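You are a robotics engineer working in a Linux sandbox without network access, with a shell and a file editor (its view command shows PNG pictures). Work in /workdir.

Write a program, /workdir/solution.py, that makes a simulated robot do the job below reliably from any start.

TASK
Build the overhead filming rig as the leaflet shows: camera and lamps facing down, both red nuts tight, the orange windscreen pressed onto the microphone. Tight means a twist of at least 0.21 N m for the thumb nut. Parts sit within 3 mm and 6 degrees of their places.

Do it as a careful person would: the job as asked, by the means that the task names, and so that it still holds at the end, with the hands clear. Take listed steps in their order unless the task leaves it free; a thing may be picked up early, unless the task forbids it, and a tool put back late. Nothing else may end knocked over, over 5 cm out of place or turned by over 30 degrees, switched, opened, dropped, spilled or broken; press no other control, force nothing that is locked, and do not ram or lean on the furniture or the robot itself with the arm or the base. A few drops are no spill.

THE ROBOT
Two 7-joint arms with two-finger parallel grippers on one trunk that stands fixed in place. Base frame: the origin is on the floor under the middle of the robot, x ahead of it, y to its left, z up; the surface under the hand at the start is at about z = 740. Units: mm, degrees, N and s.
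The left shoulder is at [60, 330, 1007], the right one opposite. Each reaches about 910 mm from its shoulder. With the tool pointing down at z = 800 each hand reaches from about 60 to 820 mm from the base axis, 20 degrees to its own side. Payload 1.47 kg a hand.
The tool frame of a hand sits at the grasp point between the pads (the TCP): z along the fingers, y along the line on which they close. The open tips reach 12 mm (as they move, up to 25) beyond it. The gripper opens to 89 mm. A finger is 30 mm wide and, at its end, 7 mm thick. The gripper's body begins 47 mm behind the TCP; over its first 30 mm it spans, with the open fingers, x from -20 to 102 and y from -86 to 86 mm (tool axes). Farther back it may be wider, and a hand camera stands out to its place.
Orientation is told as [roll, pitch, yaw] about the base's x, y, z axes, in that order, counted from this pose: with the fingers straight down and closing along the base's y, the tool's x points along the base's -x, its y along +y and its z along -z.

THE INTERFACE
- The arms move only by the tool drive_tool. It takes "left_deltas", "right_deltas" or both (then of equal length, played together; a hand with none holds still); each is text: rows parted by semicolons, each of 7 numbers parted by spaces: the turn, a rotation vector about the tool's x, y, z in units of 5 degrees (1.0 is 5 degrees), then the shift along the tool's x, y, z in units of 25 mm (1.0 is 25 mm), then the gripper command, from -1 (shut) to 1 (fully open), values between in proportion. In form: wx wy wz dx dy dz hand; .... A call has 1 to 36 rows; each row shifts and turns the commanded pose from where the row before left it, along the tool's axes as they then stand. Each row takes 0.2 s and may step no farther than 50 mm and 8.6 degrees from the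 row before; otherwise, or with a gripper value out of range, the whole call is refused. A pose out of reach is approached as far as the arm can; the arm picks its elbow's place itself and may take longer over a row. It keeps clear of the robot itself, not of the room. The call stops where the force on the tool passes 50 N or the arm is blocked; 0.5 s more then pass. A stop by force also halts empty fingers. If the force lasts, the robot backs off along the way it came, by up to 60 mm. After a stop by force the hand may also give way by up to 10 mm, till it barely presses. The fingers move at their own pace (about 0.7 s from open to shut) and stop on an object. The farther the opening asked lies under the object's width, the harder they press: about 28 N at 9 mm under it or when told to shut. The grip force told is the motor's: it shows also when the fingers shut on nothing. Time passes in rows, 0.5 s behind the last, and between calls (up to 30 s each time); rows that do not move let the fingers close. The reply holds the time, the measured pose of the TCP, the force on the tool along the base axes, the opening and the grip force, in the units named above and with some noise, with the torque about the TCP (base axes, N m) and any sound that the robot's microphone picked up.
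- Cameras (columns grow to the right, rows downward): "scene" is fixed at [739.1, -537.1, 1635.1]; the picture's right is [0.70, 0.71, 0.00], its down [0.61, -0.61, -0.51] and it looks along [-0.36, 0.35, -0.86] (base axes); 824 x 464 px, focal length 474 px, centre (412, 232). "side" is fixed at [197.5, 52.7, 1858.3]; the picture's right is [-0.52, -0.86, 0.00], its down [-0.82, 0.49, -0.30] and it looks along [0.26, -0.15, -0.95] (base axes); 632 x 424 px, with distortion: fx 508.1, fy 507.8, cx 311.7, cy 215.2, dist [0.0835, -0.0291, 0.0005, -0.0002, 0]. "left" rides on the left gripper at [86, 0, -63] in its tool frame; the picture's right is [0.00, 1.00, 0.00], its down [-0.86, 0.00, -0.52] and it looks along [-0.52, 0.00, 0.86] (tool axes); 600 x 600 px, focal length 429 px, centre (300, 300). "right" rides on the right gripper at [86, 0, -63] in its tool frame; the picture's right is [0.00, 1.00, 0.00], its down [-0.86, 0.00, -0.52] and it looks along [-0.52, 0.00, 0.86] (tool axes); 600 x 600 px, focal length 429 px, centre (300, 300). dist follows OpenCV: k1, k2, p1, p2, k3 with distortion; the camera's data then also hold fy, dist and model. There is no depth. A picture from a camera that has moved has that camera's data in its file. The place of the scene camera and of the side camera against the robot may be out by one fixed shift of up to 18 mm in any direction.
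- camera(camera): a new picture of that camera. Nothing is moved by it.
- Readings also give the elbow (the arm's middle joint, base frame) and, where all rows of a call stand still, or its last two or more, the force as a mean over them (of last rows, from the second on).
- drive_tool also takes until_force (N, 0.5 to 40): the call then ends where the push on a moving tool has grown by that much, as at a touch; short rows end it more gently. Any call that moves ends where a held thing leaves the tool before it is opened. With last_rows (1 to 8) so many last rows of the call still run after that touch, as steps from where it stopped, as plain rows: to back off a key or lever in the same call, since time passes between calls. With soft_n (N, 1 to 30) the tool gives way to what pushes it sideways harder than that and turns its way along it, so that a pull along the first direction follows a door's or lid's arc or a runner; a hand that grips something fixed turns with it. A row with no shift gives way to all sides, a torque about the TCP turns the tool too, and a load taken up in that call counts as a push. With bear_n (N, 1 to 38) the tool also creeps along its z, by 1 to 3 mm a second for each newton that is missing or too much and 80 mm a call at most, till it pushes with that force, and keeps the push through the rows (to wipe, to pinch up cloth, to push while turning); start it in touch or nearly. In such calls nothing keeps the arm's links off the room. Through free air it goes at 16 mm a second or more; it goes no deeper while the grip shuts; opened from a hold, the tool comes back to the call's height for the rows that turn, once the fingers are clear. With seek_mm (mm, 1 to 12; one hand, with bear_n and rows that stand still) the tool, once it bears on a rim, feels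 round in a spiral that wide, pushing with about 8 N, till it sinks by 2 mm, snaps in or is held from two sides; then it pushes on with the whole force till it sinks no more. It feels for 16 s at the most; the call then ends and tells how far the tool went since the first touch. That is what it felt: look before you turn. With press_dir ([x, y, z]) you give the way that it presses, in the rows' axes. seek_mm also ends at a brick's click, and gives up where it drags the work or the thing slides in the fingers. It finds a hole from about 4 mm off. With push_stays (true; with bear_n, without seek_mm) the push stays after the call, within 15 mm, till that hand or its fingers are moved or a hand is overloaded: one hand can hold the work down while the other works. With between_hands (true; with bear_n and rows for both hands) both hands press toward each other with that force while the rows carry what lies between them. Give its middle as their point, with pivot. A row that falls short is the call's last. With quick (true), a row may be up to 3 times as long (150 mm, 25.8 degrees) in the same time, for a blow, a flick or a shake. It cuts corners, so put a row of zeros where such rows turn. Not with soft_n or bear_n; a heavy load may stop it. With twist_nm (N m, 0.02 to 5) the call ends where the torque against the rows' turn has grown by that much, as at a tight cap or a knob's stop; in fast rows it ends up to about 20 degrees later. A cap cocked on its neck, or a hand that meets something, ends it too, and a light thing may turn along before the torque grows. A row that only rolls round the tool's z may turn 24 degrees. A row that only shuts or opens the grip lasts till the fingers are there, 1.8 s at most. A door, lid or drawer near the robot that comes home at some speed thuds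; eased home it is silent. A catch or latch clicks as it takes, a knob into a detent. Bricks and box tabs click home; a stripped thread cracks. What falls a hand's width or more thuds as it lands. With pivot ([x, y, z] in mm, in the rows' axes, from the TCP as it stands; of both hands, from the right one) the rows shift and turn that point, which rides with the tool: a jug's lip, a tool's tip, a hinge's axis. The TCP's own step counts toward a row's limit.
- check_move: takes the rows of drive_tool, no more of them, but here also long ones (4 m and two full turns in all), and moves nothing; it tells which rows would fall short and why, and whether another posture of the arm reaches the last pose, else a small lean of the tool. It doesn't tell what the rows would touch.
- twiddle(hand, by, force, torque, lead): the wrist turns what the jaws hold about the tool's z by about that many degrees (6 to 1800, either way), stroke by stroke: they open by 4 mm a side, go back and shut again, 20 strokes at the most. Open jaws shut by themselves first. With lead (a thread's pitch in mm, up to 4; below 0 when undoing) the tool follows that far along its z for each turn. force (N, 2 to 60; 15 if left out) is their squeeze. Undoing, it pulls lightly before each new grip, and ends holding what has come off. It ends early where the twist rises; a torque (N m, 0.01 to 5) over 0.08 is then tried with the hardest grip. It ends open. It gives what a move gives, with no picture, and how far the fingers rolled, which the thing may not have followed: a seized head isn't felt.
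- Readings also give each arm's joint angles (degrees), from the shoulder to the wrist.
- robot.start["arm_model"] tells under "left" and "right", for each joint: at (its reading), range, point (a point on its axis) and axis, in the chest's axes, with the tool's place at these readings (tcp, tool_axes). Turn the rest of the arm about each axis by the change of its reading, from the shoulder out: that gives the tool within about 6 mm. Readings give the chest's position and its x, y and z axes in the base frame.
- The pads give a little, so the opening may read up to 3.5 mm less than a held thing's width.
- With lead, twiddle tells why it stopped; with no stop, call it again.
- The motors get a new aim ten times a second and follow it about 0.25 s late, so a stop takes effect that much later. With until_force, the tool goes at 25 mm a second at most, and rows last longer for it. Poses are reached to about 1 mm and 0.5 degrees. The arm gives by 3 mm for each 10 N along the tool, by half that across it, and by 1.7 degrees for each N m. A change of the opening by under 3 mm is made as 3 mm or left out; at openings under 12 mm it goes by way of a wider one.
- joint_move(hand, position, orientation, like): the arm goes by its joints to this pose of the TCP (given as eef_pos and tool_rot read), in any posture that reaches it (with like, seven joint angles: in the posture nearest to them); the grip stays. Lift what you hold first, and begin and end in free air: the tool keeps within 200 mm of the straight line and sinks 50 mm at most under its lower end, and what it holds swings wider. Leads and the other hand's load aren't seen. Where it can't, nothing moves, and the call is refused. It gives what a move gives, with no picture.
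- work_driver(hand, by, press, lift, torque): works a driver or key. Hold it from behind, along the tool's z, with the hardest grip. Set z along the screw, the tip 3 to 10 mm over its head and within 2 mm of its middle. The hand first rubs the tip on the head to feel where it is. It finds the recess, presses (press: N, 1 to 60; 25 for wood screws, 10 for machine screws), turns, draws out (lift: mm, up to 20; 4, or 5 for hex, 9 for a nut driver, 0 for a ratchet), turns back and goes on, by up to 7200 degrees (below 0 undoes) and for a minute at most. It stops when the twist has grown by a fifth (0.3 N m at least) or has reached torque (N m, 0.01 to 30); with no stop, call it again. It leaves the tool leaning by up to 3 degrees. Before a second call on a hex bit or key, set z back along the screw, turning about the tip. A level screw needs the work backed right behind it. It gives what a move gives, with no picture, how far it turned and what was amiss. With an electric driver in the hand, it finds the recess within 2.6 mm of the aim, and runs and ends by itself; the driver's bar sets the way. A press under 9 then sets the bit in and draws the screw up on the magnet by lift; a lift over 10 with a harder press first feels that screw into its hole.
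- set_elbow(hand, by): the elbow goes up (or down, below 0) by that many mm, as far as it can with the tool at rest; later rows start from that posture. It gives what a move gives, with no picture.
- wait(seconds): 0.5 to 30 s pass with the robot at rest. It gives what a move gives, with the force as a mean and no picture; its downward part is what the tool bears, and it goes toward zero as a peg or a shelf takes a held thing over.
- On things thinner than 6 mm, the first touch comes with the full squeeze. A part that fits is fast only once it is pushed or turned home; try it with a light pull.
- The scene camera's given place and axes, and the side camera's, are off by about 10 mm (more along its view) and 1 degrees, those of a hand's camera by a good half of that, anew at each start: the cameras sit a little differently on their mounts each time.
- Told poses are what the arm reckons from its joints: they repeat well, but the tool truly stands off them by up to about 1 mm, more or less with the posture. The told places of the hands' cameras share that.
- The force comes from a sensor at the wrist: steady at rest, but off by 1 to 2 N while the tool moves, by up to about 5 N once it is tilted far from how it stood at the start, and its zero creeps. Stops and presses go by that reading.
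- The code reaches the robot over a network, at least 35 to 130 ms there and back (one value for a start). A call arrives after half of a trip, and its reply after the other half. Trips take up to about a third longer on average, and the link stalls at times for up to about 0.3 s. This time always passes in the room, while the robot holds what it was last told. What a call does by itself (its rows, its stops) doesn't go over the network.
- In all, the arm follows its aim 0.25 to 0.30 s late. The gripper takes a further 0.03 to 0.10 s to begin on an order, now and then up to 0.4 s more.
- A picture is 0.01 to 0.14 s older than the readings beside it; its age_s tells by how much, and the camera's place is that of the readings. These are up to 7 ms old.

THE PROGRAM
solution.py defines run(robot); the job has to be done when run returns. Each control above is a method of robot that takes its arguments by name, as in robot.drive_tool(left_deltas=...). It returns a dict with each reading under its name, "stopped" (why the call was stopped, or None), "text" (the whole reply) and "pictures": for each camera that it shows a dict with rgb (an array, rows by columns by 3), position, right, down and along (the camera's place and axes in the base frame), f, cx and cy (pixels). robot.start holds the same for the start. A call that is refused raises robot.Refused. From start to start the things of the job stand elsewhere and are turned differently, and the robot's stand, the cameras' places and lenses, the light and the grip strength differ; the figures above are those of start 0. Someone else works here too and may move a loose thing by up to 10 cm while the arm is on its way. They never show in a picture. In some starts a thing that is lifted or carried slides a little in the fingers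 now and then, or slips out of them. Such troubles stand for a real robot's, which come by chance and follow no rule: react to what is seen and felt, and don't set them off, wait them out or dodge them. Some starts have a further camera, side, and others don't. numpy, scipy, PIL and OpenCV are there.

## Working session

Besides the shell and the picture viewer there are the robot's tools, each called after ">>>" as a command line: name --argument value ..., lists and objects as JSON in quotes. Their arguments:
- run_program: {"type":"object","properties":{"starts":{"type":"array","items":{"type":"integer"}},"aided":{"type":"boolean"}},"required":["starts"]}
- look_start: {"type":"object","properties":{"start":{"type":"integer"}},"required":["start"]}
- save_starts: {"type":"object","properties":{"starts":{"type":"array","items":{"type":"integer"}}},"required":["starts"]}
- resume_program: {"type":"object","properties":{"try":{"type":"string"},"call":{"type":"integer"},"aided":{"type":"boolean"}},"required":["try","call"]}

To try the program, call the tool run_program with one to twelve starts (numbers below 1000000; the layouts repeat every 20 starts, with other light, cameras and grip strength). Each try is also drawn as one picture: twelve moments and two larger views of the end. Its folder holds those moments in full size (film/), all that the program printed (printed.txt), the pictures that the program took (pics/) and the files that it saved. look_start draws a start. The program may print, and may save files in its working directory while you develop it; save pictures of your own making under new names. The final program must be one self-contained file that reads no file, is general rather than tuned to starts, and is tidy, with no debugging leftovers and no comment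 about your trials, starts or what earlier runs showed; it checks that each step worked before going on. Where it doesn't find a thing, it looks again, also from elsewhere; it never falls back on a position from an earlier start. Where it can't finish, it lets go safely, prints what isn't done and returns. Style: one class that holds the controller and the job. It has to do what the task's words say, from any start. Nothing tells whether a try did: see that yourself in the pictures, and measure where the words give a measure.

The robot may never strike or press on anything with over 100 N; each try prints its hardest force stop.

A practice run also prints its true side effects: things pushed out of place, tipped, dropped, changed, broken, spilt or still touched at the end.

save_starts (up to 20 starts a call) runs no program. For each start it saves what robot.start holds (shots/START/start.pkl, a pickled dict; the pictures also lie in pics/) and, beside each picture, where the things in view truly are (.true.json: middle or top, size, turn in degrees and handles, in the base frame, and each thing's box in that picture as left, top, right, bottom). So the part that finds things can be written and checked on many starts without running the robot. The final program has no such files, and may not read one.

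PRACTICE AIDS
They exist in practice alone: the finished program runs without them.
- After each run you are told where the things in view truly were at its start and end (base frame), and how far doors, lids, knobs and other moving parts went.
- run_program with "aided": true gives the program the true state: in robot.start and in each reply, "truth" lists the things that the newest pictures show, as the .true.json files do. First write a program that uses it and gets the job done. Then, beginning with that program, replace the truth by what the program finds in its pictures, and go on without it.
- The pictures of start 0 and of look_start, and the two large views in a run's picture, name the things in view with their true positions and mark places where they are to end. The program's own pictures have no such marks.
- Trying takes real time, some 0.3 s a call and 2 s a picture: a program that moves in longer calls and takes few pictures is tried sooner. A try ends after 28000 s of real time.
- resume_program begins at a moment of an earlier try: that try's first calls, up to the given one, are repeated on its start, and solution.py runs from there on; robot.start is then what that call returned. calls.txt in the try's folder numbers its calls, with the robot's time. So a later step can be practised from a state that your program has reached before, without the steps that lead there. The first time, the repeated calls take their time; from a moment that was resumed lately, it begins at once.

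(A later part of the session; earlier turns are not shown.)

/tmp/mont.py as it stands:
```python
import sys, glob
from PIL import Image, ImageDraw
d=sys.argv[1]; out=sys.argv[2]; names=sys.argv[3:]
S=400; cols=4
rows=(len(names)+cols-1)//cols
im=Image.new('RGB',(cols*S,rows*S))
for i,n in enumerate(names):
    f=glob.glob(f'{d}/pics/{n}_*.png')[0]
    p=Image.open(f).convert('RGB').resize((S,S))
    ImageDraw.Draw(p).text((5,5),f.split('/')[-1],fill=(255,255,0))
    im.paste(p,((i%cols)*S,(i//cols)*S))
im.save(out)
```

```bash
cd /workdir && cat src/c_job.py | sed -n 1,520p
```

```text
# ---------------------------------------------------------------- the job

STOCK = {
    "left": {"frame tray": 1, "bridge": 1, "post": 2, "microphone": 1, "windscreen": 1, "nut": 2},
    "right": {"camera tray": 1, "recorder": 1, "diffuser": 2, "lamp": 2, "camera": 1, "battery": 1},
}
PARTS = {kind: count for stock in STOCK.values() for kind, count in stock.items() if not kind.endswith("tray")}
HOLDERS = {"post": [(85, 110, 4), (20, 110, 4)], "microphone": [(85, 20, 4)]}

# Ways to hold a part: the hand's turn about the part's z, the width there, the fingertips' least height.
GRIPS = {
    "microphone": [(0, 12, 64.5)],
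    "recorder": [(0, 20, 22), (90, 60, 22)],
    "windscreen": [(0, 28, 4)],
    "post": [(0, 20, 127)],
    "bridge": [(90, 69, 9), (0, 49, 9)],
    "nut": [(0, 28, 2)],
    "diffuser": [(0, 42, 17)],
    "lamp": [(0, 40, 19)],
    "camera": [(0, 21, 31.5), (90, 43, 31.5)],
    "battery": [(0, 12, 14), (90, 34, 14)],
}

# How deep a part goes into its seat, and the push that takes it home.
FITS = {
    "microphone": (24, 12), "recorder": (16, 12), "windscreen": (17, 20), "post": (32, 12), "bridge": (18, 12),
    "nut": (10, 5), "diffuser": (16, 12), "lamp": (16, 12), "camera": (13, 12), "battery": (12, 12),
}
PITCH = 1.25
THREAD = 7.5
TWIST_FELT = 0.06  # N m at which a nut begins to bear
TWIST_LEAST = 0.24
TWIST_AIM = 0.31
SIDE_ROOM = 335.0  # how far to the side of its tray's middle an arm may go


class Setback(Exception):
    """A step went wrong in a way that a new attempt may mend."""


def hold(turn, width, lowest, tilt):
    """The tool's pose on an upright part, leaning by tilt about the line on which the fingers close."""
    slope = np.sin(np.radians(tilt))
    aside = min(8.0, 16 * slope)
    tips = tool_pose((0, 0, lowest + (15 - aside) * slope), (0, tilt, turn))
    return Record(pose=tips @ pose((aside, 0, -finger_reach(width))), width=width, opening=width + 12, tilt=tilt)


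def pinch(part, turn, tilt, attitude, scene=()):
    """The firmest hold at this turn and tilt that takes a part where it rests and sets it down in attitude, or None."""
    axes = tool_pose((0, 0, 0), (0, tilt, turn))
    ups = [(place @ axes)[2, :3] for place in (part.pose, attitude)]
    if any(x < -0.75 or abs(y) > 0.45 or z > -0.37 for x, y, z in ups):
        return None
    points, middle = apply(inverse(axes), skin(part.shape.solids, 1.5)), apply(inverse(axes), part.shape.middle)
    tips = middle + list(itertools.product(np.arange(-42, 43, 1.5), [0], np.arange(-30, 42, 1.5)))
    for up in ups:
        tips = tips[tips @ up - np.abs(up) @ (15, 25, 0) > (points @ up).min() + 1]
    points, holds = points[points[:, 1] > 0], []
    for tip in tips:
        (x, y, _), depth = np.abs(points - tip).T, tip[2] - points[:, 2]
        half = y[(x < 16.5) & (depth > -1.5)].max(initial=0)
        patch = points[(x < 14.5) & (depth > 0.5) & (depth < 25) & (y > half - 0.1)] * [1, 0, 1]
        length = np.linalg.norm(np.ptp(patch, axis=0)) if len(patch) else 0
        if length >= 4.5 and 2 * half < OPEN - 12:
            cost = 12 / min(length, 18) + np.linalg.norm(patch.mean(0) - middle) / 25
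            holds += [Record(pose=axes @ pose(tip - finger_reach(2 * half) * UP), width=2 * half,
                             opening=2 * half + play, cost=cost + 1 - play / 12) for play in (12, 6)]
    for grasp in sorted(holds, key=lambda option: option.cost):
        fingers = apply(part.pose @ grasp.pose, skin(finger_solids(grasp.opening), 6.0))
        if (room(fingers, scene).min() > 0.5 and room(fingers + 3 * UP, scene).min() > 2
                and distance(body_solids(grasp.width), apply(inverse(grasp.pose), part.shape.surface)).min() > 5):
            return grasp
    return None


def headroom(model, place, grasp):
    """How far the hand rises from a hold to be clear of the part."""
    fingers = apply(place @ grasp.pose, skin(finger_solids(grasp.width), 30.0))
    return max(45, apply(place, model.surface)[:, 2].max() - fingers[:, 2].min() + 15)


def seat_pose(seat):
    """Where a part belongs: at an offset on one base, or midway between two."""
    if len(seat.bases) == 1:
        return seat.bases[0].pose @ pose(seat.offset)
    first, second = (apply(base.pose, seat.offset) for base in seat.bases)
    return pose((first + second) / 2, (0, 0, np.degrees(np.arctan2(*(second - first)[1::-1]))))


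def proud(part, home):
    """How far the part, at its worst point, stands above where it belongs."""
    home = spun_towards(part.shape, home, heading(inverse(home) @ part.pose))
    return (apply(part.pose, part.shape.surface) - apply(home, part.shape.surface))[:, 2].max()


def vantage(eye, target, turn, mount):
    """The tool pose that puts the camera at eye, looking at target."""
    along = unit(target - eye)
    down = unit(np.cross(along, pose(rpy=(0, 0, turn))[:3, 1]))
    camera = pose(eye)
    camera[:3, :3] = np.c_[np.cross(down, along), down, along]
    return camera @ inverse(mount)


class RigBuilder:
    """Moves one hand at a time, keeps a model of the scene and fits the parts in the leaflet's order."""

    def __init__(self, robot):
        self.robot, self.reading = robot, robot.start
        self.arms = {hand: self.describe_arm(hand) for hand in HANDS}
        self.arm = self.arms["left"]
        self.scene = []
        self.plate = None
        self.held = None
        self.last_seen = np.array([500.0, 0.0, TABLE])

    def describe_arm(self, hand):
        start = self.robot.start
        model = start["arm_model"][hand]
        chest, tool = pose(start["chest position"]), pose(model["tcp"])
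        tool[:3, :3] = Rotation.from_matrix(np.transpose(model["tool_axes"])).as_matrix()
        aim = tool_pose(start[f"{hand}_eef_pos"], start[f"{hand}_tool_rot"])
        return Record(hand=hand, side=SIDE[hand], chest=chest, tool=tool, at=np.array(model["at"]),
                      points=np.array(model["point"]), axes=unit(np.array(model["axis"])),
                      shoulder=apply(chest, model["point"][0]), aim=aim, opening=OPEN, grey=np.ones(3), limit=np.inf,
                      mount=pose(apply(inverse(aim), start["pictures"][hand]["position"]), CAMERA_TURN),
                      rest=tool_pose((370, 400 * SIDE[hand], 1120), (0, 0, 180)), unreached=[])

    # ------------------------------------------------------------ moving

    def call(self, control, **arguments):
        reply = getattr(self.robot, control)(**arguments)
        self.reading = {**self.reading, **reply}
        if self.held and abs(self.sensed("gripper_width") - self.held.grasp.width) > 4:
            raise Setback(f"the {self.held.kind} slipped in the fingers")
        return reply.get("stopped")

    def sensed(self, name):
        return self.reading[f"{self.arm.hand}_{name}"]

    def tool(self):
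        return tool_pose(self.sensed("eef_pos"), self.sensed("tool_rot"))

    def drive(self, path, **options):
        """Plays tool poses as rows, and tells why that stopped, if it did."""
        arm = self.arm
        for first in range(0, len(path), 36):
            rows = []
            for goal in path[first:first + 36]:
                step = inverse(arm.aim) @ goal
                turn = Rotation.from_matrix(step[:3, :3]).as_rotvec(degrees=True)
                rows.append(" ".join(f"{x:.5f}" for x in (*turn / 5, *step[:3, 3] / 25, 2 * arm.opening / OPEN - 1)))
                arm.aim = goal
            stopped = self.call("drive_tool", **{f"{arm.hand}_deltas": "; ".join(rows)}, **options)
            if stopped or options.keys() & {"soft_n", "bear_n"}:
                arm.aim = self.tool()
            if stopped:
                return stopped
        return None

    def move(self, goal, stride=20.0, **options):
        return self.drive(straight(self.arm.aim, goal, stride), **options)

    def rise(self, height, **options):
        return self.move(shifted(self.arm.aim, height * UP), 12.0, **options)

    def align(self, goal):
        """Comes down to goal in short steps, each making up for the error left by the one before."""
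        for height in (6.0, 3.0, 0.0):
            self.arm.aim = self.tool()
            path = straight(self.arm.aim, shifted(goal, height * UP), 12.0, 3.0)
            if self.drive(path + path[-1:] * 2, until_force=10):
                return

    def set_fingers(self, opening):
        self.arm.opening = float(np.clip(opening, 0, OPEN))
        self.drive([self.arm.aim])
        if opening:
            self.arm.aim = self.tool()

    def jump(self, goal):
        """Goes by the joints, which also puts the elbow on top; False if the arm cannot get there."""
        arm = self.arm
        joints = postures(arm, [arm.aim, goal])[0]
        try:
            stopped = self.call("joint_move", hand=arm.hand, position=goal[:3, 3].tolist(),
                                orientation=tool_angles(goal).tolist(), like=joints[1].tolist())
        except self.robot.Refused:
            path = sweep(arm, joints)
            for first in range(0, len(path), 6):
                stopped = self.drive(path[first:first + 6])
                if stopped or np.linalg.norm((self.tool() - arm.aim)[:3, 3]) > 12:
                    break
        arrived = not stopped and np.linalg.norm((self.tool() - goal)[:3, 3]) <= 12
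        arm.aim = goal if arrived else self.tool()
        if stopped:
            raise Setback("the hand was stopped on its way")
        return arrived

    def clearance(self, arm, tools, opening, load=None, ignored=None):
        """For each tool pose, the room left round the forearm, the hand and the points of its load."""
        scene = [thing for thing in self.scene if thing is not ignored and thing is not self.held]
        joints = linkage(arm, postures(arm, tools)[0])[0]
        clouds = [(np.linspace(joints[:, 3], joints[:, 5], 12, axis=1), 60.0)]
        for cloud, margin in ((skin(finger_solids(opening), 6.0), 0), (skin(body_solids(opening), 14.0), 5), (load, 0)):
            if cloud is not None:
                clouds.append((np.array([apply(tool, cloud) for tool in tools]), margin))
        gaps = []
        for points, margin in clouds:
            gap = room(points.reshape(-1, 3), scene, 40.0 + margin).reshape(len(tools), -1)
            gap = np.min([gap, points[..., 2] - TABLE, arm.limit - arm.side * points[..., 1]], 0)
            gaps.append(gap.min(1) - margin)
        return np.min(gaps, 0)

    def ways_out(self, tool):
        """Joint waypoints that back the hand off a pose, lift it and draw the arm in, each with its effort."""
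        ways, first = [], postures(self.arm, [tool])[0][0]
        for back in (0, 90) if lean(tool) < 165 else (0,):
            start = shifted(tool, -back * unit(tool[:3, 2] * [1, 1, 0]))
            joints, strain = postures(self.arm, [shifted(start, rise * UP) for rise in (0, 50, 110, 190, 280)])
            for level, tuck in itertools.product(range(len(joints)), (0, 1, 2)):
                if back + level == 0 or np.isfinite(strain[level]):
                    lifted = joints[level]
                    tucked = lifted + 0.4 * tuck * ([lifted[0], -30, 0, 105, 0, 80, lifted[6]] - lifted)
                    legs = itertools.compress((joints[0], lifted, tucked), (back, level, tuck))
                    ways.append((back / 30 + level + 1.6 * tuck, [first, *legs]))
        return ways

    def route(self, goal):
        """Waypoints of the least roundabout way to goal that keeps well clear of the scene."""
        arm, best = self.arm, (np.inf, None)
        load = apply(self.held.in_hand, self.held.shape.surface[::3]) if self.held else None
        opening = self.sensed("gripper_width")
        ends = np.array([arm.aim, goal])
        at_ends = self.clearance(arm, ends, opening, load)
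        pairs = itertools.product(self.ways_out(arm.aim), self.ways_out(goal))
        for (_, out), (_, back) in sorted(pairs, key=lambda pair: pair[0][0] + pair[1][0]):
            path = sweep(arm, out + back[::-1])
            from_ends = np.linalg.norm(path[:, None, :3, 3] - ends[:, :3, 3], axis=2)
            wanted = np.minimum((at_ends - 3 + 0.15 * np.maximum(from_ends - 40, 0)).min(1), 30)
            shortfall = (wanted - self.clearance(arm, path, opening, load)).max()
            if shortfall < best[0]:
                best = shortfall, out + back[::-1]
            if shortfall <= 0:
                break
        if best[0] > 15:
            raise Setback("no clear way leads there")
        waypoints = [joints for leg in itertools.pairwise(best[1]) for joints in stages(arm, *leg)]
        return list(linkage(arm, np.array(waypoints))[2][:-1]) + [goal]

    def travel(self, goal):
        if not all(self.jump(waypoint) for waypoint in self.route(goal)):
            self.arm.unreached.append(goal)
            raise Setback(f"the {self.arm.hand} arm cannot get its wrist to {wrist(goal).round()}")

    def park(self):
        if np.linalg.norm((self.arm.aim - self.arm.rest)[:3, 3]) > 5:
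            self.travel(self.arm.rest)

    def use(self, hand):
        if hand != self.arm.hand:
            self.park()
            self.arm = self.arms[hand]

    # ------------------------------------------------------------ looking

    def look(self):
        arm = self.arm
        self.call("wait", seconds=0.5)
        self.call("camera", camera=arm.hand)
        picture = self.reading["pictures"][arm.hand]
        axes = np.transpose([picture["right"], picture["down"], picture["along"]])
        tool = pose(self.sensed("eef_pos"))
        tool[:3, :3] = Rotation.from_matrix(axes).as_matrix() @ pose(rpy=CAMERA_TURN)[:3, :3].T
        image = cv2.GaussianBlur(np.asarray(picture["rgb"], np.float32), (0, 0), 0.7)
        return Record(image=image, field=edge_field(image), tool=tool, camera=tool @ arm.mount,
                      focal=picture["f"], centre=np.array([picture["cx"], picture["cy"]]) - 0.5,
                      width=self.sensed("gripper_width"), grey=arm.grey)

    def look_at(self, target, eye, turn=0.0):
        """A picture of target from eye, or from as near to it as the arm comes with ease."""
        arm, eye, target = self.arm, np.array(eye, float), np.array(target, float)
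        out = unit((eye - arm.shoulder) * [1, 1, 0])
        eyes = eye + [shift * out + rise * UP for shift in range(-300, 250, 30) for rise in (0, -40, -80, 60, 140)]
        bearing = np.degrees(np.arctan2(out[1], out[0]))
        tools = [vantage(point, target, bearing + 180 + turn, arm.mount) for point in eyes]
        cost = postures(arm, tools)[1] + np.linalg.norm(eyes - eye, axis=1) / 200
        for thing in self.scene:
            local = inverse(thing.pose)
            cost += 0.7 * hidden(thing.shape.solids, apply(local, target + 25 * UP), apply(local, eyes), 5.0)
        cost[self.clearance(arm, tools, arm.opening) < 25] = np.inf
        if not np.isfinite(cost.min()):
            raise Setback("no place to look from is in reach")
        self.travel(tools[cost.argmin()])
        return self.look()

    def pictures(self, centre, sights):
        """Pictures for pairs of a target and an eye, given from centre, as far as the arm gets there."""
        views = []
        for target, eye in sights:
            with contextlib.suppress(Setback):
                views.append(self.look_at(centre + target, centre + eye))
        return views if len(views) > 1 else []

    def others(self, thing):
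        return [other for other in self.scene if other is not thing]

    def relocate(self, thing, place):
        """Gives a thing a new pose, and with it all that is fitted on it."""
        for rider in self.scene:
            if rider.base is thing:
                self.relocate(rider, place @ inverse(thing.pose) @ rider.pose)
        thing.pose = place

    def track(self, thing, views):
        """Updates a thing's pose from pictures; False if they do not show it about there."""
        others, frame = self.others(thing), pose(thing.pose[:3, 3])
        tipping = {"plate": 0.0, "bridge": 2.0}.get(thing.kind, 0.7)
        spread = np.array([2, 2, 0.7, tipping, tipping, 2.0 * bool(thing.shape.period or lean(thing.pose) > 20)])
        trials = [make(thing.kind, thing.pose), make(thing.kind, thing.pose)]
        settle(trials[1], views, others, 1.5 * spread, frame)
        for trial in trials:
            refine(trial, views, others, spread, frame)
        scores = [support(trial, views, others) for trial in trials]
        if max(scores) < 0.8 * thing.shape.proof:
            return False
        self.relocate(thing, trials[int(scores[1] > scores[0] + 0.03)].pose)
        return True

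    def find_plate(self, view, centre, radius):
        """The plate as it shows in a picture, even through a camera that sits well off its given place."""
        plates = [make("plate", place) for rise in (0, 16, 32)
                  for place in candidates(SHAPES["plate"], [view], TABLE + rise, centre, radius, 1)]
        for plate in plates:
            refine(plate, [view], [], [10, 10, 15, 1.5, 1.5, 3], plate.pose, (10, 7, 5, 5, 3, 2, 1.5))
        plate = max(plates, key=lambda trial: support(trial, [view], []))
        return plate if support(plate, [view], []) > 0.7 else None

    def search_plate(self):
        for x, y in ((530, 20), (480, 170), (480, -130), (640, 20)):
            view = self.look_at((x + 20, y, TABLE), (x, y + 20, 1230))
            plate = self.find_plate(view, np.array([x, y, TABLE]), 220)
            if plate:
                return pose((*plate.pose[:2, 3], TABLE + 16), (0, 0, heading(plate.pose)))
        raise Setback("the plate is not in sight")

    def calibrate(self, height):
        """Finds how the hand's camera sits, from the plate's printed frame and the fingers."""
        arm, centre = self.arm, apply(self.plate.pose, (0, 15, 0))
        out = unit((centre - arm.shoulder) * [1, 1, 0])
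        across = np.cross(UP, out)
        stripes = []
        for offset, turn in ((-30 * out + 50 * across, -75), (110 * out, 0), (-30 * out - 50 * across, 75)):
            view = self.look_at(centre, centre + offset + height * UP, turn)
            plate = self.find_plate(view, centre, 50)
            if not plate:
                raise Setback("the plate is no longer where it was")
            edges = seen_edges(view, plate, [])
            stripes.append(sighting(view, plate.pose, edges[edges[:, 6] > 0], 1.5))
        views = [sight.view for sight in stripes]
        mount, place, _ = hand_eye(stripes, [], arm.mount, plate.pose)
        mount = mount_by_fingers(views, pose(mount[:3, 3], CAMERA_TURN))
        for reach in (6, 3, 2):
            fingers = []
            for view in views:
                view.camera, edges = view.tool @ mount, finger_edges(view.width)
                fingers.append(sighting(view, view.tool, np.c_[edges, np.zeros(len(edges))], reach))
            mount, place, miss = hand_eye(stripes, fingers, mount, place)
        if miss > 0.5 or sum(len(sight.points) for sight in fingers) < 60:
            raise Setback("the pictures of the plate disagree")
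        arm.mount, self.plate.pose = mount, place
        field = apply(place, line((-80, 50, 0), (80, 50, 0))[:, :3])
        arm.grey = np.median(lookup(views[0].image, project(views[0], field)), 0) + 1

    def look_around(self, centre):
        side = self.arm.side
        return self.pictures(centre * [1, 1, 0] + TABLE * UP, [
            ((-60, 0, 0), (-110, 0, 460)), ((-10, 30 * side, 0), (-20, 80 * side, 460)),
            ((70, 0, 0), (110, -70 * side, 460))])

    def rough_poses(self, kind, views, centre):
        if kind == "bridge":
            return bridge_poses(views)
        if kind.endswith("tray"):
            return candidates(SHAPES[kind], views, TABLE, centre, 220, 2)
        trays = [thing for thing in self.scene if thing.kind == "frame tray"]
        held_upright = [tray.pose @ pose(holder) for tray in trays for holder in HOLDERS.get(kind, [])]
        places = candidates(SHAPES[kind], views, TABLE + 4, centre, 240, 6)
        raised = candidates(SHAPES[kind], views, TABLE + 16, self.plate.pose[:3, 3], 150, 2)
        return held_upright + places + raised

    def upright(self, kind, views, centre):
        """Yields the upright things of a kind that the pictures show and the scene lacks, the clearest first."""
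        spread = np.array([8.0, 6, 7, 10, 4, 3]) if kind == "bridge" else STANDING
        trials = [fitted(kind, place, views, self.scene, spread) for place in self.rough_poses(kind, views, centre)]
        ranked = sorted(((support(trial, views, self.scene), trial) for trial in trials), key=lambda entry: -entry[0])
        for score, thing in ranked:
            if score > thing.shape.proof and believable(thing, views, self.scene):
                yield thing

    def missing(self, stock):
        have = [thing.kind for thing in self.scene]
        return {kind: count - have.count(kind) for kind, count in stock.items() if count > have.count(kind)}

    def take_stock(self):
        """Finds the tray on this hand's side of the plate, and the parts on and around it."""
        side, stock = self.arm.side, STOCK[self.arm.hand]
        corners = apply(self.plate.pose, [(x, y, 0) for x in (-150, 150) for y in (-100, 100)])
        centre = np.array([510, side * ((side * corners[:, 1]).max() + 170), TABLE])
        for offset in ((0, 0, 0), (30, 50 * side, 0), (-30, -30 * side, 0)):
            views = self.look_around(centre + offset)
            if not views:
                continue
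            for kind, count in self.missing(stock).items():
                for thing in itertools.islice(self.upright(kind, views, centre), count):
                    self.scene.append(thing)
                    if kind.endswith("tray"):
                        centre, self.arm.limit = thing.pose[:3, 3], side * thing.pose[1, 3] + SIDE_ROOM
            if side < 0 and self.missing({"leaflet": 1}):
                self.scene += leaflet(views, self.scene)
            if not self.missing(stock):
                return

    def survey(self):
        for hand in HANDS:
            self.arm = self.arms[hand]
            self.rise(max(1120 - self.arm.aim[2, 3], 0))
        for hand in reversed(HANDS):
            self.arm = self.arms[hand]
            self.jump(self.arm.rest)
        self.plate = make("plate", self.search_plate())
        self.scene.append(self.plate)
        for hand in HANDS:
            self.use(hand)
            for height in (340, 310, 380):
                with contextlib.suppress(Setback):
                    self.calibrate(height)
                    break
                self.plate.pose = self.search_plate()
            else:
                raise Setback(f"the {hand} camera could not be calibrated")
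            self.take_stock()

    def lose(self, part):
        self.scene, self.last_seen = self.others(part), middle_of(part)

    def face(self, place):
        """Changes hands if place lies well on the other side, and opens the fingers out of the camera's way."""
        if self.arm.side * place[1] < -80:
            self.use(HANDS[self.arm.side > 0])
        self.set_fingers(OPEN)

    def examine(self, kind, spot, guesses=()):
        """Looks at a spot closely from four sides, and adds the part to the scene if it lies there."""
        self.face(spot)
        reach = 190 + 1.6 * np.linalg.norm(SHAPES[kind].half)
        eyes = [apply(spin(turn), (0.57 * reach, 0, 0.82 * reach)) for turn in (0, 90, 180, 270)]
        views = self.pictures(spot, [(15 * UP, eye) for eye in eyes])
        part = views and stray_part(kind, views, self.scene, spot, guesses)
        if part:
            self.scene.append(part)
        return bool(part)

    def search(self, kind, home):
        """Looks for a part at its seat, round where it was last seen, then all over the table."""
        seated = [shifted(home, height * UP) for height in np.linspace(0, FITS[kind][0], 4)]
        if np.linalg.norm((home[:3, 3] - self.last_seen)[:2]) < 40 and self.examine(kind, home[:3, 3], seated):
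            return True
        places = [np.array([x, y, TABLE]) for x in (420, 700) for y in (-380, -130, 130, 380)]
        places.sort(key=lambda place: np.linalg.norm((place - self.last_seen)[:2]))
        for place in [self.last_seen] + places:
            self.face(place)
            views = self.look_around(place)
            if not views:
                continue
            for tray in self.scene:
                if tray.kind.endswith("tray"):
                    self.track(tray, views)
            leads = [(thing.pose[:3, 3], [thing.pose]) for thing in self.upright(kind, views, place)][:1]
            if kind != "bridge":
                leads += [(spot, []) for spot in stray_spots(SHAPES[kind], views, self.scene, place, 3)]
            if any(self.examine(kind, *lead) for lead in leads):
                return True
        return False

    # ------------------------------------------------------------ choosing holds

    def effort(self, arm, part, places, grasp, lift=0.0):
        """For poses of a part, how hard an arm finds it to hold it there and to rise: infinite if it cannot."""
        tools, lift = np.array(places) @ grasp.pose, max(lift, headroom(part.shape, places[0], grasp))
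        slant = np.abs(tools[:, 2, 1])
        cost = postures(arm, tools)[1] + postures(arm, shifted(tools, lift * UP))[1]
        cost += np.where(slant < 0.5, 8 * slant, np.inf)
        for goal in arm.unreached:
            cost[np.linalg.norm(wrist(tools) + lift * UP - wrist(goal), axis=1) < 100] = np.inf
        for height, wanted in ((3, 4), (lift / 2, 12), (lift, 15)):
            fit = np.isfinite(cost)
            if fit.any():
                gap = self.clearance(arm, shifted(tools[fit], height * UP), grasp.opening, ignored=part)
                cost[fit] += np.where(gap < 2, np.inf, np.maximum(1 - gap / wanted, 0) ** 2)
        return cost

    def handiest(self, part, place, grasp, lift=0.0):
        """Of the poses that leave a part as it is at place, the one that suits the working arm best."""
        places = alike(part.shape, place)
        return places[self.effort(self.arm, part, places, grasp, lift).argmin()]

    def plan(self, part, home):
        """The hand and the hold with which the part can be both taken and fitted, or None."""
        least, best = np.inf, None
        for tilt in (0, 8, 16, 23, 30, 37, 44):
            for arm, grip in itertools.product(self.arms.values(), GRIPS[part.kind]):
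                grasp = hold(*grip, tilt)
                cost = tilt / 25 + (part.kind not in STOCK[arm.hand]) + 0.3 * GRIPS[part.kind].index(grip)
                for place, lift in ((part.pose, 0), (home, FITS[part.kind][0] + 25)):
                    if cost < least:
                        cost += self.effort(arm, part, alike(part.shape, place), grasp, lift).min()
                if part.kind == "nut" and cost < least:
                    cost += 40 / len(self.stroke(arm, part, home, grasp))
```

```bash
cd /workdir && sed -n 520,1100p src/c_job.py
```

```text
                    cost += 40 / len(self.stroke(arm, part, home, grasp))
                if cost < least:
                    least, best = cost, Record(hand=arm.hand, grasp=grasp)
        return best

    def free_places(self, part, attitude):
        """Poses of the part, resting in this attitude and facing any way, on the barest spots of trays and plate."""
        model, others = part.shape, self.others(part)
        plane = ground(table_plane(TABLE + 60), others)
        bare = room((plane + 4 * UP).reshape(-1, 3), others).reshape(plane.shape[:2]) > 3.5
        bare &= np.abs(plane[..., 2] - TABLE - 10) < 9.5
        space = 3 * cv2.distanceTransform(bare.astype(np.uint8), cv2.DIST_L2, 5)
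        places = []
        while len(places) < 200 and space.max() > 28:
            spot = plane[np.unravel_index(space.argmax(), space.shape)]
            space[np.linalg.norm(plane - spot, axis=2) < 60] = 0
            places += [resting(model, spin(yaw) @ attitude, spot) for yaw in range(0, 360, 20)]
        return [place for place in places if room(apply(place, model.surface) + 4 * UP, others).min() > 3]

    def plan_move(self, part, attitude, onward):
        """A hand, a hold and a free place that bring a part into this attitude, ready for the onward hold."""
        places = self.free_places(part, attitude)
        if not places or not onward:
            return None
        later = np.min([self.effort(arm, part, places, onward) for arm in self.arms.values()], 0)
        least, best = np.inf, None
        for turn, tilt in itertools.product(range(0, 360, 90), np.arange(-180, 180, 7.5)):
            grasp = pinch(part, turn, tilt, attitude, self.others(part))
            for arm in self.arms.values() if grasp else ():
                cost = later + grasp.cost + self.effort(arm, part, alike(part.shape, part.pose), grasp).min()
                if cost.min() < least:
                    cost[cost < least] += self.effort(arm, part, np.array(places)[cost < least], grasp)
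                if cost.min() < least:
                    least, best = cost.min(), Record(hand=arm.hand, grasp=grasp, place=places[cost.argmin()])
        return best

    def plan_righting(self, part):
        """The move that stands a part on a free place, or else sets it down so that further moves can."""
        model = part.shape
        part.pose = spun_towards(model, part.pose, np.degrees(np.arctan2(-part.pose[2, 1], -part.pose[2, 0])))
        move = self.plan_move(part, np.eye(4), hold(*GRIPS[part.kind][0], 0))
        for tip, turn in itertools.product((90, 180), range(0, 360, 90) if model.period == 180 else (0,)):
            between, onward = (pose(rpy=(0, pitch, 0)) @ spin(-turn) for pitch in (tip, tip - 90))
            move = move or self.plan_move(part, between, pinch(make(part.kind, between), turn, 60 - tip, onward))
        if not move:
            self.lose(part)
            raise Setback(f"no hand can take the {part.kind} where it lies")
        return move

    # ------------------------------------------------------------ handling parts

    def grip(self, part, grasp):
        """Comes down round a part, after a close look at it, and shuts the fingers."""
        part.pose = self.handiest(part, part.pose, grasp)
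        lift = headroom(part.shape, part.pose, grasp)
        self.set_fingers(grasp.opening)
        self.travel(shifted(part.pose @ grasp.pose, lift * UP))
        if not self.track(part, [self.look()]):
            self.lose(part)
            raise Setback(f"the {part.kind} is no longer where it was")
        goal = part.pose @ grasp.pose
        self.move(shifted(goal, (lift - 10) * UP))
        met = self.move(shifted(goal, 6 * UP), 5.0, until_force=8)
        if not met:
            self.align(goal)
            self.set_fingers(0)
        if met or abs(self.sensed("gripper_width") - grasp.width) > 3.5:
            self.set_fingers(max(grasp.opening, self.sensed("gripper_width") + 5))
            self.rise(lift)
            self.lose(part)
            raise Setback(f"the fingers missed the {part.kind}")
        part.in_hand = part.as_taken = inverse(grasp.pose)
        self.held, part.grasp, part.origin = part, Record(**vars(grasp)), part.pose

    def pick(self, part, grasp):
        self.grip(part, grasp)
        clear = middle_of(part)[2] + 40
        self.rise(40)
        self.check_hold(self.look())
        if middle_of(part)[2] < clear - 4:
            self.rise(clear - middle_of(part)[2])

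    def check_hold(self, view):
        """Measures how the part sits between the fingers."""
        part = self.held
        part.pose = held_pose(part.kind, view.tool @ part.as_taken, view.tool @ part.in_hand, view, self.others(part))
        part.in_hand = inverse(view.tool) @ part.pose
        part.grasp.pose = inverse(part.in_hand)

    def release(self):
        part, self.held = self.held, None
        part.pose = self.tool() @ part.in_hand
        self.set_fingers(part.grasp.opening)
        self.rise(headroom(part.shape, part.pose, part.grasp))

    def lower(self, depth):
        """Lowers the held part till it touches, and lets go."""
        self.move(shifted(self.arm.aim, -depth * UP), 2.0, until_force=5)
        self.release()

    def put(self, place):
        """Sets the held part down at place."""
        part = self.held
        self.travel(shifted(place @ part.grasp.pose, 45 * UP))
        self.check_hold(self.look())
        self.move(shifted(place @ part.grasp.pose, 35 * UP))
        self.align(shifted(place @ part.grasp.pose, 4 * UP))
        self.lower(14)

    def right(self, part):
        """Moves a part that no hand can fit as it lies, and looks how it has come to rest."""
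        move = self.plan_righting(part)
        self.use(move.hand)
        self.pick(part, move.grasp)
        self.put(move.place)
        self.lose(part)
        self.examine(part.kind, ground(self.last_seen[None], self.scene)[0], [part.pose])

    def recover(self):
        """After a setback: puts back what the fingers still hold, or notes it as lost and frees them."""
        part, self.held = self.held, None
        self.call("wait", seconds=1.0)
        self.arm.aim, width = self.tool(), self.sensed("gripper_width")
        if part and width > 5:
            self.held, part.grasp.width, part.grasp.opening = part, width, width + 12
            self.check_hold(self.look())
            self.put(part.origin)
            self.lose(part)
        elif self.arm.opening == 0:
            self.set_fingers(width + 12)
            self.rise(45, until_force=15)
            if part:
                part.pose = shifted(self.tool() @ part.in_hand, -45 * UP)
                self.lose(part)

    # ------------------------------------------------------------ fitting parts

    def bring(self, seat):
        """Carries the held part over its seat, measures both, and gives the part's pose when home."""
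        part, lift = self.held, FITS[self.held.kind][0] + 28
        turn = inverse(seat_pose(seat)) @ self.handiest(part, seat_pose(seat), part.grasp, lift)
        home = seat_pose(seat) @ turn @ part.grasp.pose
        self.travel(shifted(home, lift * UP - 25 * unit(home[:3, 0] * [1, 1, 0])))
        view = self.look()
        self.check_hold(view)
        plate_shows = evidence(self.plate, [view], self.others(self.plate))[1] > 25
        if plate_shows and not self.track(self.plate, [view]):
            self.relocate(self.plate, self.search_plate())
            raise Setback("the plate is no longer where it was")
        for base in seat.bases:
            if base is not self.plate:
                self.track(base, [view])
        return seat_pose(seat) @ turn

    def shortfall(self, goal):
        """How far the held part stands above where it should stop."""
        return (self.tool() @ self.held.in_hand)[2, 3] - goal[2, 3] - THREAD * (self.held.kind == "nut")

    def insert(self, seat):
        """Puts the held part into its seat, feeling round for it if it lands on the rim."""
        part = self.held
        depth, push = FITS[part.kind]
        entered = {"nut": 2, "bridge": 4}.get(part.kind, depth - 7)
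        for reach in (4, 6, 8):
            goal = self.bring(seat)
            home = goal @ part.grasp.pose
            self.align(shifted(home, (depth + 3) * UP))
            self.move(shifted(home, -12 * UP), 3.0, until_force=push, soft_n=3)
            if not -4 < self.shortfall(goal) <= 2:
                self.check_hold(self.look())
            landed = self.shortfall(goal)
            if landed > min(entered, 4):
                self.drive([self.arm.aim] * 8, bear_n=max(push, 9), seek_mm=reach, press_dir=(-home[2, :3]).tolist())
            if -6 < self.shortfall(goal) <= (min(entered, landed - 1.5) if landed > entered else entered):
                return
            self.rise(depth + 28 - self.shortfall(goal), soft_n=5)
        raise Setback(f"the {part.kind} does not go into its seat")

    def stroke(self, arm, nut, place, grasp):
        """The run of clockwise turns round a nut, in degrees, that the arm passes with ease."""
        turns = np.arange(0, 360, 8)
        tools = [place @ spin(-turn) @ grasp.pose for turn in turns]
        easy = (postures(arm, tools)[1] < 1.2) & (self.clearance(arm, tools, grasp.width + 10, ignored=nut) > 1)
        runs = itertools.groupby(zip(np.r_[turns - 360, turns], np.tile(easy, 2)), key=lambda entry: entry[1])
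        runs = [[turn for turn, _ in run] for good, run in runs if good]
        return max(runs, key=lambda run: (0 in run, len(run)), default=[0])

    def resting_twist(self):
        twists = []
        for _ in range(3):
            self.call("wait", seconds=0.5)
            twists.append(self.sensed("ft_torque")[2])
        return np.mean(twists)

    def wring(self, path, opening):
        """Turns the gripped nut on in small steps, lets go, and gives the twist that it bore at least twice."""
        idle, twists = self.resting_twist(), []
        for tool in path:
            self.drive([tool] * 3)
            twists.append(self.sensed("ft_torque")[2] - idle)
            if len(twists) >= 4 and sorted(twists)[-2] > TWIST_AIM:
                break
            if len(twists) >= 10 and max(twists) < TWIST_FELT:
                break
        self.set_fingers(opening)
        drift = np.linspace(0, self.resting_twist() - idle, len(twists))
        return sorted(twists - drift)[-2]

    def tighten(self, seat):
        """Screws the held nut down stroke by stroke, until two slow turns in a row show it tight."""
        nut, self.held = self.held, None
        place, floor = self.tool() @ nut.in_hand, seat_pose(seat)[2, 3]
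        nut.pose, grasp = pose(place[:3, 3], (0, 0, heading(place))), hold(*GRIPS["nut"][0], nut.grasp.tilt)
        turns = np.array(self.stroke(self.arm, nut, nut.pose, grasp))
        pace, snug, opening = 8 if grasp.tilt else 24, 0.15 + grasp.tilt / 500, grasp.width + 10

        def at(turn):
            return nut.pose @ spin(-turn) @ grasp.pose

        about_stud = [nut.pose @ spin(-turn) @ inverse(nut.pose) for turn in turns[turns > 0]]
        resists = self.drive([turn @ self.arm.aim for turn in about_stud], twist_nm=snug)
        turned, proofs = turns[0], 0
        for _ in range(int(9000 / max(np.ptp(turns), 90))):
            self.set_fingers(opening)
            now = wrap(-heading(inverse(nut.pose) @ self.arm.aim @ inverse(grasp.pose)) - turns.mean()) + turns.mean()
            turned += now - turns[0]
            nut.pose[2, 3] = max(place[2, 3] - PITCH * turned / 360, floor)
            back = np.linspace(now, turns[0], int(abs(now - turns[0]) / pace) + 2)
            self.drive(straight(self.arm.aim, at(now), 20.0) + [at(turn) for turn in back[1:]])
            if np.linalg.norm((self.tool() - self.arm.aim)[:3, 3]) > 1.0:
                self.arm.aim = self.tool()
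                self.move(at(turns[0]))
            self.set_fingers(0)
            if abs(self.sensed("gripper_width") - grasp.width) > 3.5:
                raise Setback("the fingers missed the nut on its stud")
            if resists:
                twist = self.wring([at(turns[0] + step) for step in range(2, 38, 2)], opening)
                resists, proofs = twist > TWIST_FELT, proofs + 1 if twist > TWIST_LEAST else 0
            else:
                resists = self.drive([at(turn) for turn in np.arange(turns[0], turns[-1] + 1, pace)[1:]], twist_nm=snug)
            if proofs == 2:
                nut.in_hand, nut.grasp, self.held = inverse(grasp.pose), grasp, nut
                return
        raise Setback("the nut does not get tight")

    def height_in_seat(self, part, seat):
        """Looks how far a released part stands above its seat."""
        view, others, home = self.look(), self.others(part), seat_pose(seat)
        home = spun_towards(part.shape, home, heading(inverse(home) @ part.pose))
        stands = [(0, 0), (2, 0), (5, 0), (9, 0)] + [(9, -4), (9, 4)] * (part.kind == "bridge")
        trials = [make(part.kind, home @ pose(height * UP, (0, pitch, 0))) for height, pitch in stands]
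        spread = np.array([0.6, 0.6, 2, 0.5, 0.5, 1 if part.shape.period else 0])
        for trial in trials:
            settle(trial, [view], others, spread, home)
            refine(trial, [view], others, spread, home)
        scores = [support(trial, [view], others) - 0.02 * rank for rank, trial in enumerate(trials)]
        if max(scores) < 0.7 * part.shape.proof:
            self.lose(part)
            raise Setback(f"the {part.kind} did not stay in its seat")
        part.pose = trials[np.argmax(scores)].pose
        return proud(part, home)

    def advance(self, part, seat):
        """Rights a part, or fits it, or presses it home if it is in its seat already; True once it is home."""
        home, (depth, push) = seat_pose(seat), FITS[part.kind]
        seated = (np.linalg.norm((part.pose - home)[:2, 3]) < 4 and abs(proud(part, home)) < depth - 2
                  and apart(part.shape, home, part.pose) < 10)
        plan = self.plan(part, home)
        if not plan and seated:
            raise Setback(f"no hand reaches the {part.kind} in its seat")
        if not plan:
            self.right(part)
            return False
        self.use(plan.hand)
        if seated:
            self.grip(part, plan.grasp)
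            self.move(shifted(self.arm.aim, -(depth + 6) * UP), 3.0, until_force=push + 6, soft_n=3)
            seat.presses += 1
        else:
            self.pick(part, plan.grasp)
            self.insert(seat)
        if part.kind == "nut":
            self.tighten(seat)
        self.release()
        return self.height_in_seat(part, seat) < (4.0 if part.kind == "nut" else 2.0) + 0.7 * min(seat.presses, 3)

    def fit(self, kind, bases, offset):
        """Fits a part of this kind at an offset on its bases, whatever befalls it on the way."""
        seat, upset, reasons = Record(bases=bases, offset=offset, presses=0), False, []
        for _ in range(14):
            try:
                if upset:
                    self.recover()
                    upset = False
                if kind in self.missing(PARTS) and not self.search(kind, seat_pose(seat)):
                    break
                loose = [thing for thing in self.scene if thing.kind == kind and thing.base is None]
                part = min(loose, key=lambda thing: np.linalg.norm((thing.pose - seat_pose(seat))[:3, 3]))
                if self.advance(part, seat):
                    part.base = bases[0]
                    return part
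            except (Setback, self.robot.Refused) as setback:
                upset = True
                reasons.append(str(setback))
                if reasons.count(reasons[-1]) == 5:
                    raise
                print(f"Trying again, as {setback}.")
        raise Setback(f"the {kind} could not be {'found' if kind in self.missing(PARTS) else 'fitted'}")

    def far_first(self, base, offsets):
        return sorted(offsets, key=lambda offset: -apply(base.pose, offset)[0])

    def build(self):
        plate = self.plate
        microphone = self.fit("microphone", [plate], (100, -70, 0))
        self.fit("recorder", [plate], (-95, -70, 0))
        self.fit("windscreen", [microphone], (0, 0, 63))
        posts = [self.fit("post", [plate], at) for at in self.far_first(plate, [(125, 25, 0), (-125, 25, 0)])]
        bridge = self.fit("bridge", posts, (0, 0, 160))
        for at in self.far_first(bridge, [(125, 0, 8), (-125, 0, 8)]):
            self.fit("nut", [bridge], at)
        diffusers = [self.fit("diffuser", [bridge], at) for at in self.far_first(bridge, [(70, 0, -8), (-70, 0, -8)])]
        for diffuser in diffusers:
            self.fit("lamp", [diffuser], (0, 0, 9))
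        camera = self.fit("camera", [bridge], (0, 0, -4))
        self.fit("battery", [camera], (0, 0, 30))

    def withdraw(self):
        """Sets down whatever is still held and takes the hand out of the way."""
        for step in (self.recover, lambda: self.held and self.lower(self.arm.aim[2, 3] - TABLE), self.park):
            with contextlib.suppress(Setback, self.robot.Refused):
                step()

    def work(self):
        try:
            self.survey()
            self.build()
            print("The rig is built.")
        except Exception as setback:
            done = [thing.kind for thing in self.scene if thing.base]
            left = [f"{count - done.count(kind)} x {kind}" for kind, count in PARTS.items() if count > done.count(kind)]
            print(f"Stopped, as {setback}. Not fitted: {', '.join(left)}.")
        finally:
            self.withdraw()


def run(robot):
    RigBuilder(robot).work()
```

```bash
cd /workdir && sed -n 1,12p runs/053_start558/calls.txt | cut -c1-220; ls runs/053_start558/pics | wc -l; ls runs/053_start558/pics | sed -n 1,400p | tr '\n' ' ' | cut -c1-4000
```

```text
1 1.9 s drive_tool
2 3.1 s drive_tool
3 6.5 s joint_move
4 10.0 s joint_move
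5 11.6 s joint_move
6 13.1 s joint_move
7 14.1 s wait
8 14.2 s camera
9 19.3 s joint_move
10 20.4 s wait
11 20.5 s camera
12 24.5 s joint_move
202
000_left.json 000_left.png 000_right.json 000_right.png 000_scene.json 000_scene.png 000_side.json 000_side.png 010_left.json 010_left.png 014_left.json 014_left.png 018_left.json 018_left.png 022_left.json 022_left.png 027_left.json 027_left.png 031_left.json 031_left.png 034_left.json 034_left.png 041_right.json 041_right.png 045_right.json 045_right.png 049_right.json 049_right.png 054_right.json 054_right.png 057_right.json 057_right.png 061_right.json 061_right.png 069_left.json 069_left.png 079_left.json 079_left.png 083_left.json 083_left.png 093_left.json 093_left.png 101_right.json 101_right.png 111_right.json 111_right.png 116_right.json 116_right.png 125_right.json 125_right.png 133_left.json 133_left.png 143_left.json 143_left.png 148_left.json 148_left.png 157_left.json 157_left.png 162_left.json 162_left.png 172_left.json 172_left.png 177_left.json 177_left.png 186_left.json 186_left.png 191_left.json 191_left.png 201_left.json 201_left.png 204_left.json 204_left.png 213_left.json 213_left.png 220_left.json 220_left.png 229_left.json 229_left.png 235_left.json 235_left.png 244_left.json 244_left.png 249_left.json 249_left.png 259_left.json 259_left.png 263_left.json 263_left.png 269_left.json 269_left.png 275_left.json 275_left.png 281_left.json 281_left.png 287_left.json 287_left.png 293_left.json 293_left.png 299_left.json 299_left.png 304_left.json 304_left.png 316_left.json 316_left.png 319_left.json 319_left.png 322_left.json 322_left.png 326_left.json 326_left.png 329_left.json 329_left.png 332_left.json 332_left.png 336_left.json 336_left.png 341_left.json 341_left.png 350_left.json 350_left.png 355_left.json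 355_left.png 500_left.json 500_left.png 505_left.json 505_left.png 511_left.json 511_left.png 514_left.json 514_left.png 517_left.json 517_left.png 521_left.json 521_left.png 524_left.json 524_left.png 527_left.json 527_left.png 530_left.json 530_left.png 535_left.json 535_left.png 545_left.json 545_left.png 549_left.json 549_left.png 662_left.json 662_left.png 669_right.json 669_right.png 678_right.json 678_right.png 684_right.json 684_right.png 692_right.json 692_right.png 698_right.json 698_right.png 707_right.json 707_right.png 711_right.json 711_right.png 719_right.json 719_right.png 726_right.json 726_right.png 735_right.json 735_right.png 739_right.json 739_right.png 747_right.json 747_right.png 751_right.json 751_right.png 762_right.json 762_right.png 768_right.json 768_right.png 778_right.json 778_right.png 783_right.json 783_right.png 791_right.json 791_right.png 797_right.json 797_right.png 806_right.json 806_right.png 811_right.json 811_right.png 818_right.json 818_right.png 823_right.json 823_right.png 829_right.json 829_right.png 838_right.json 838_right.png 843_right.json 843_right.png 851_right.json 851_right.png 
```

```bash
cd /workdir && python3 /tmp/mont.py runs/053_start558 v/m558.png 249 259 263 269 275 281 287 293 299 304 336 341 350 355 500 505 && python3 /tmp/mont.py runs/053_start558 v/m558b.png 500 505 511 514 517 521 524 527 530 535 545 549 662
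```

```text
(no output)
```

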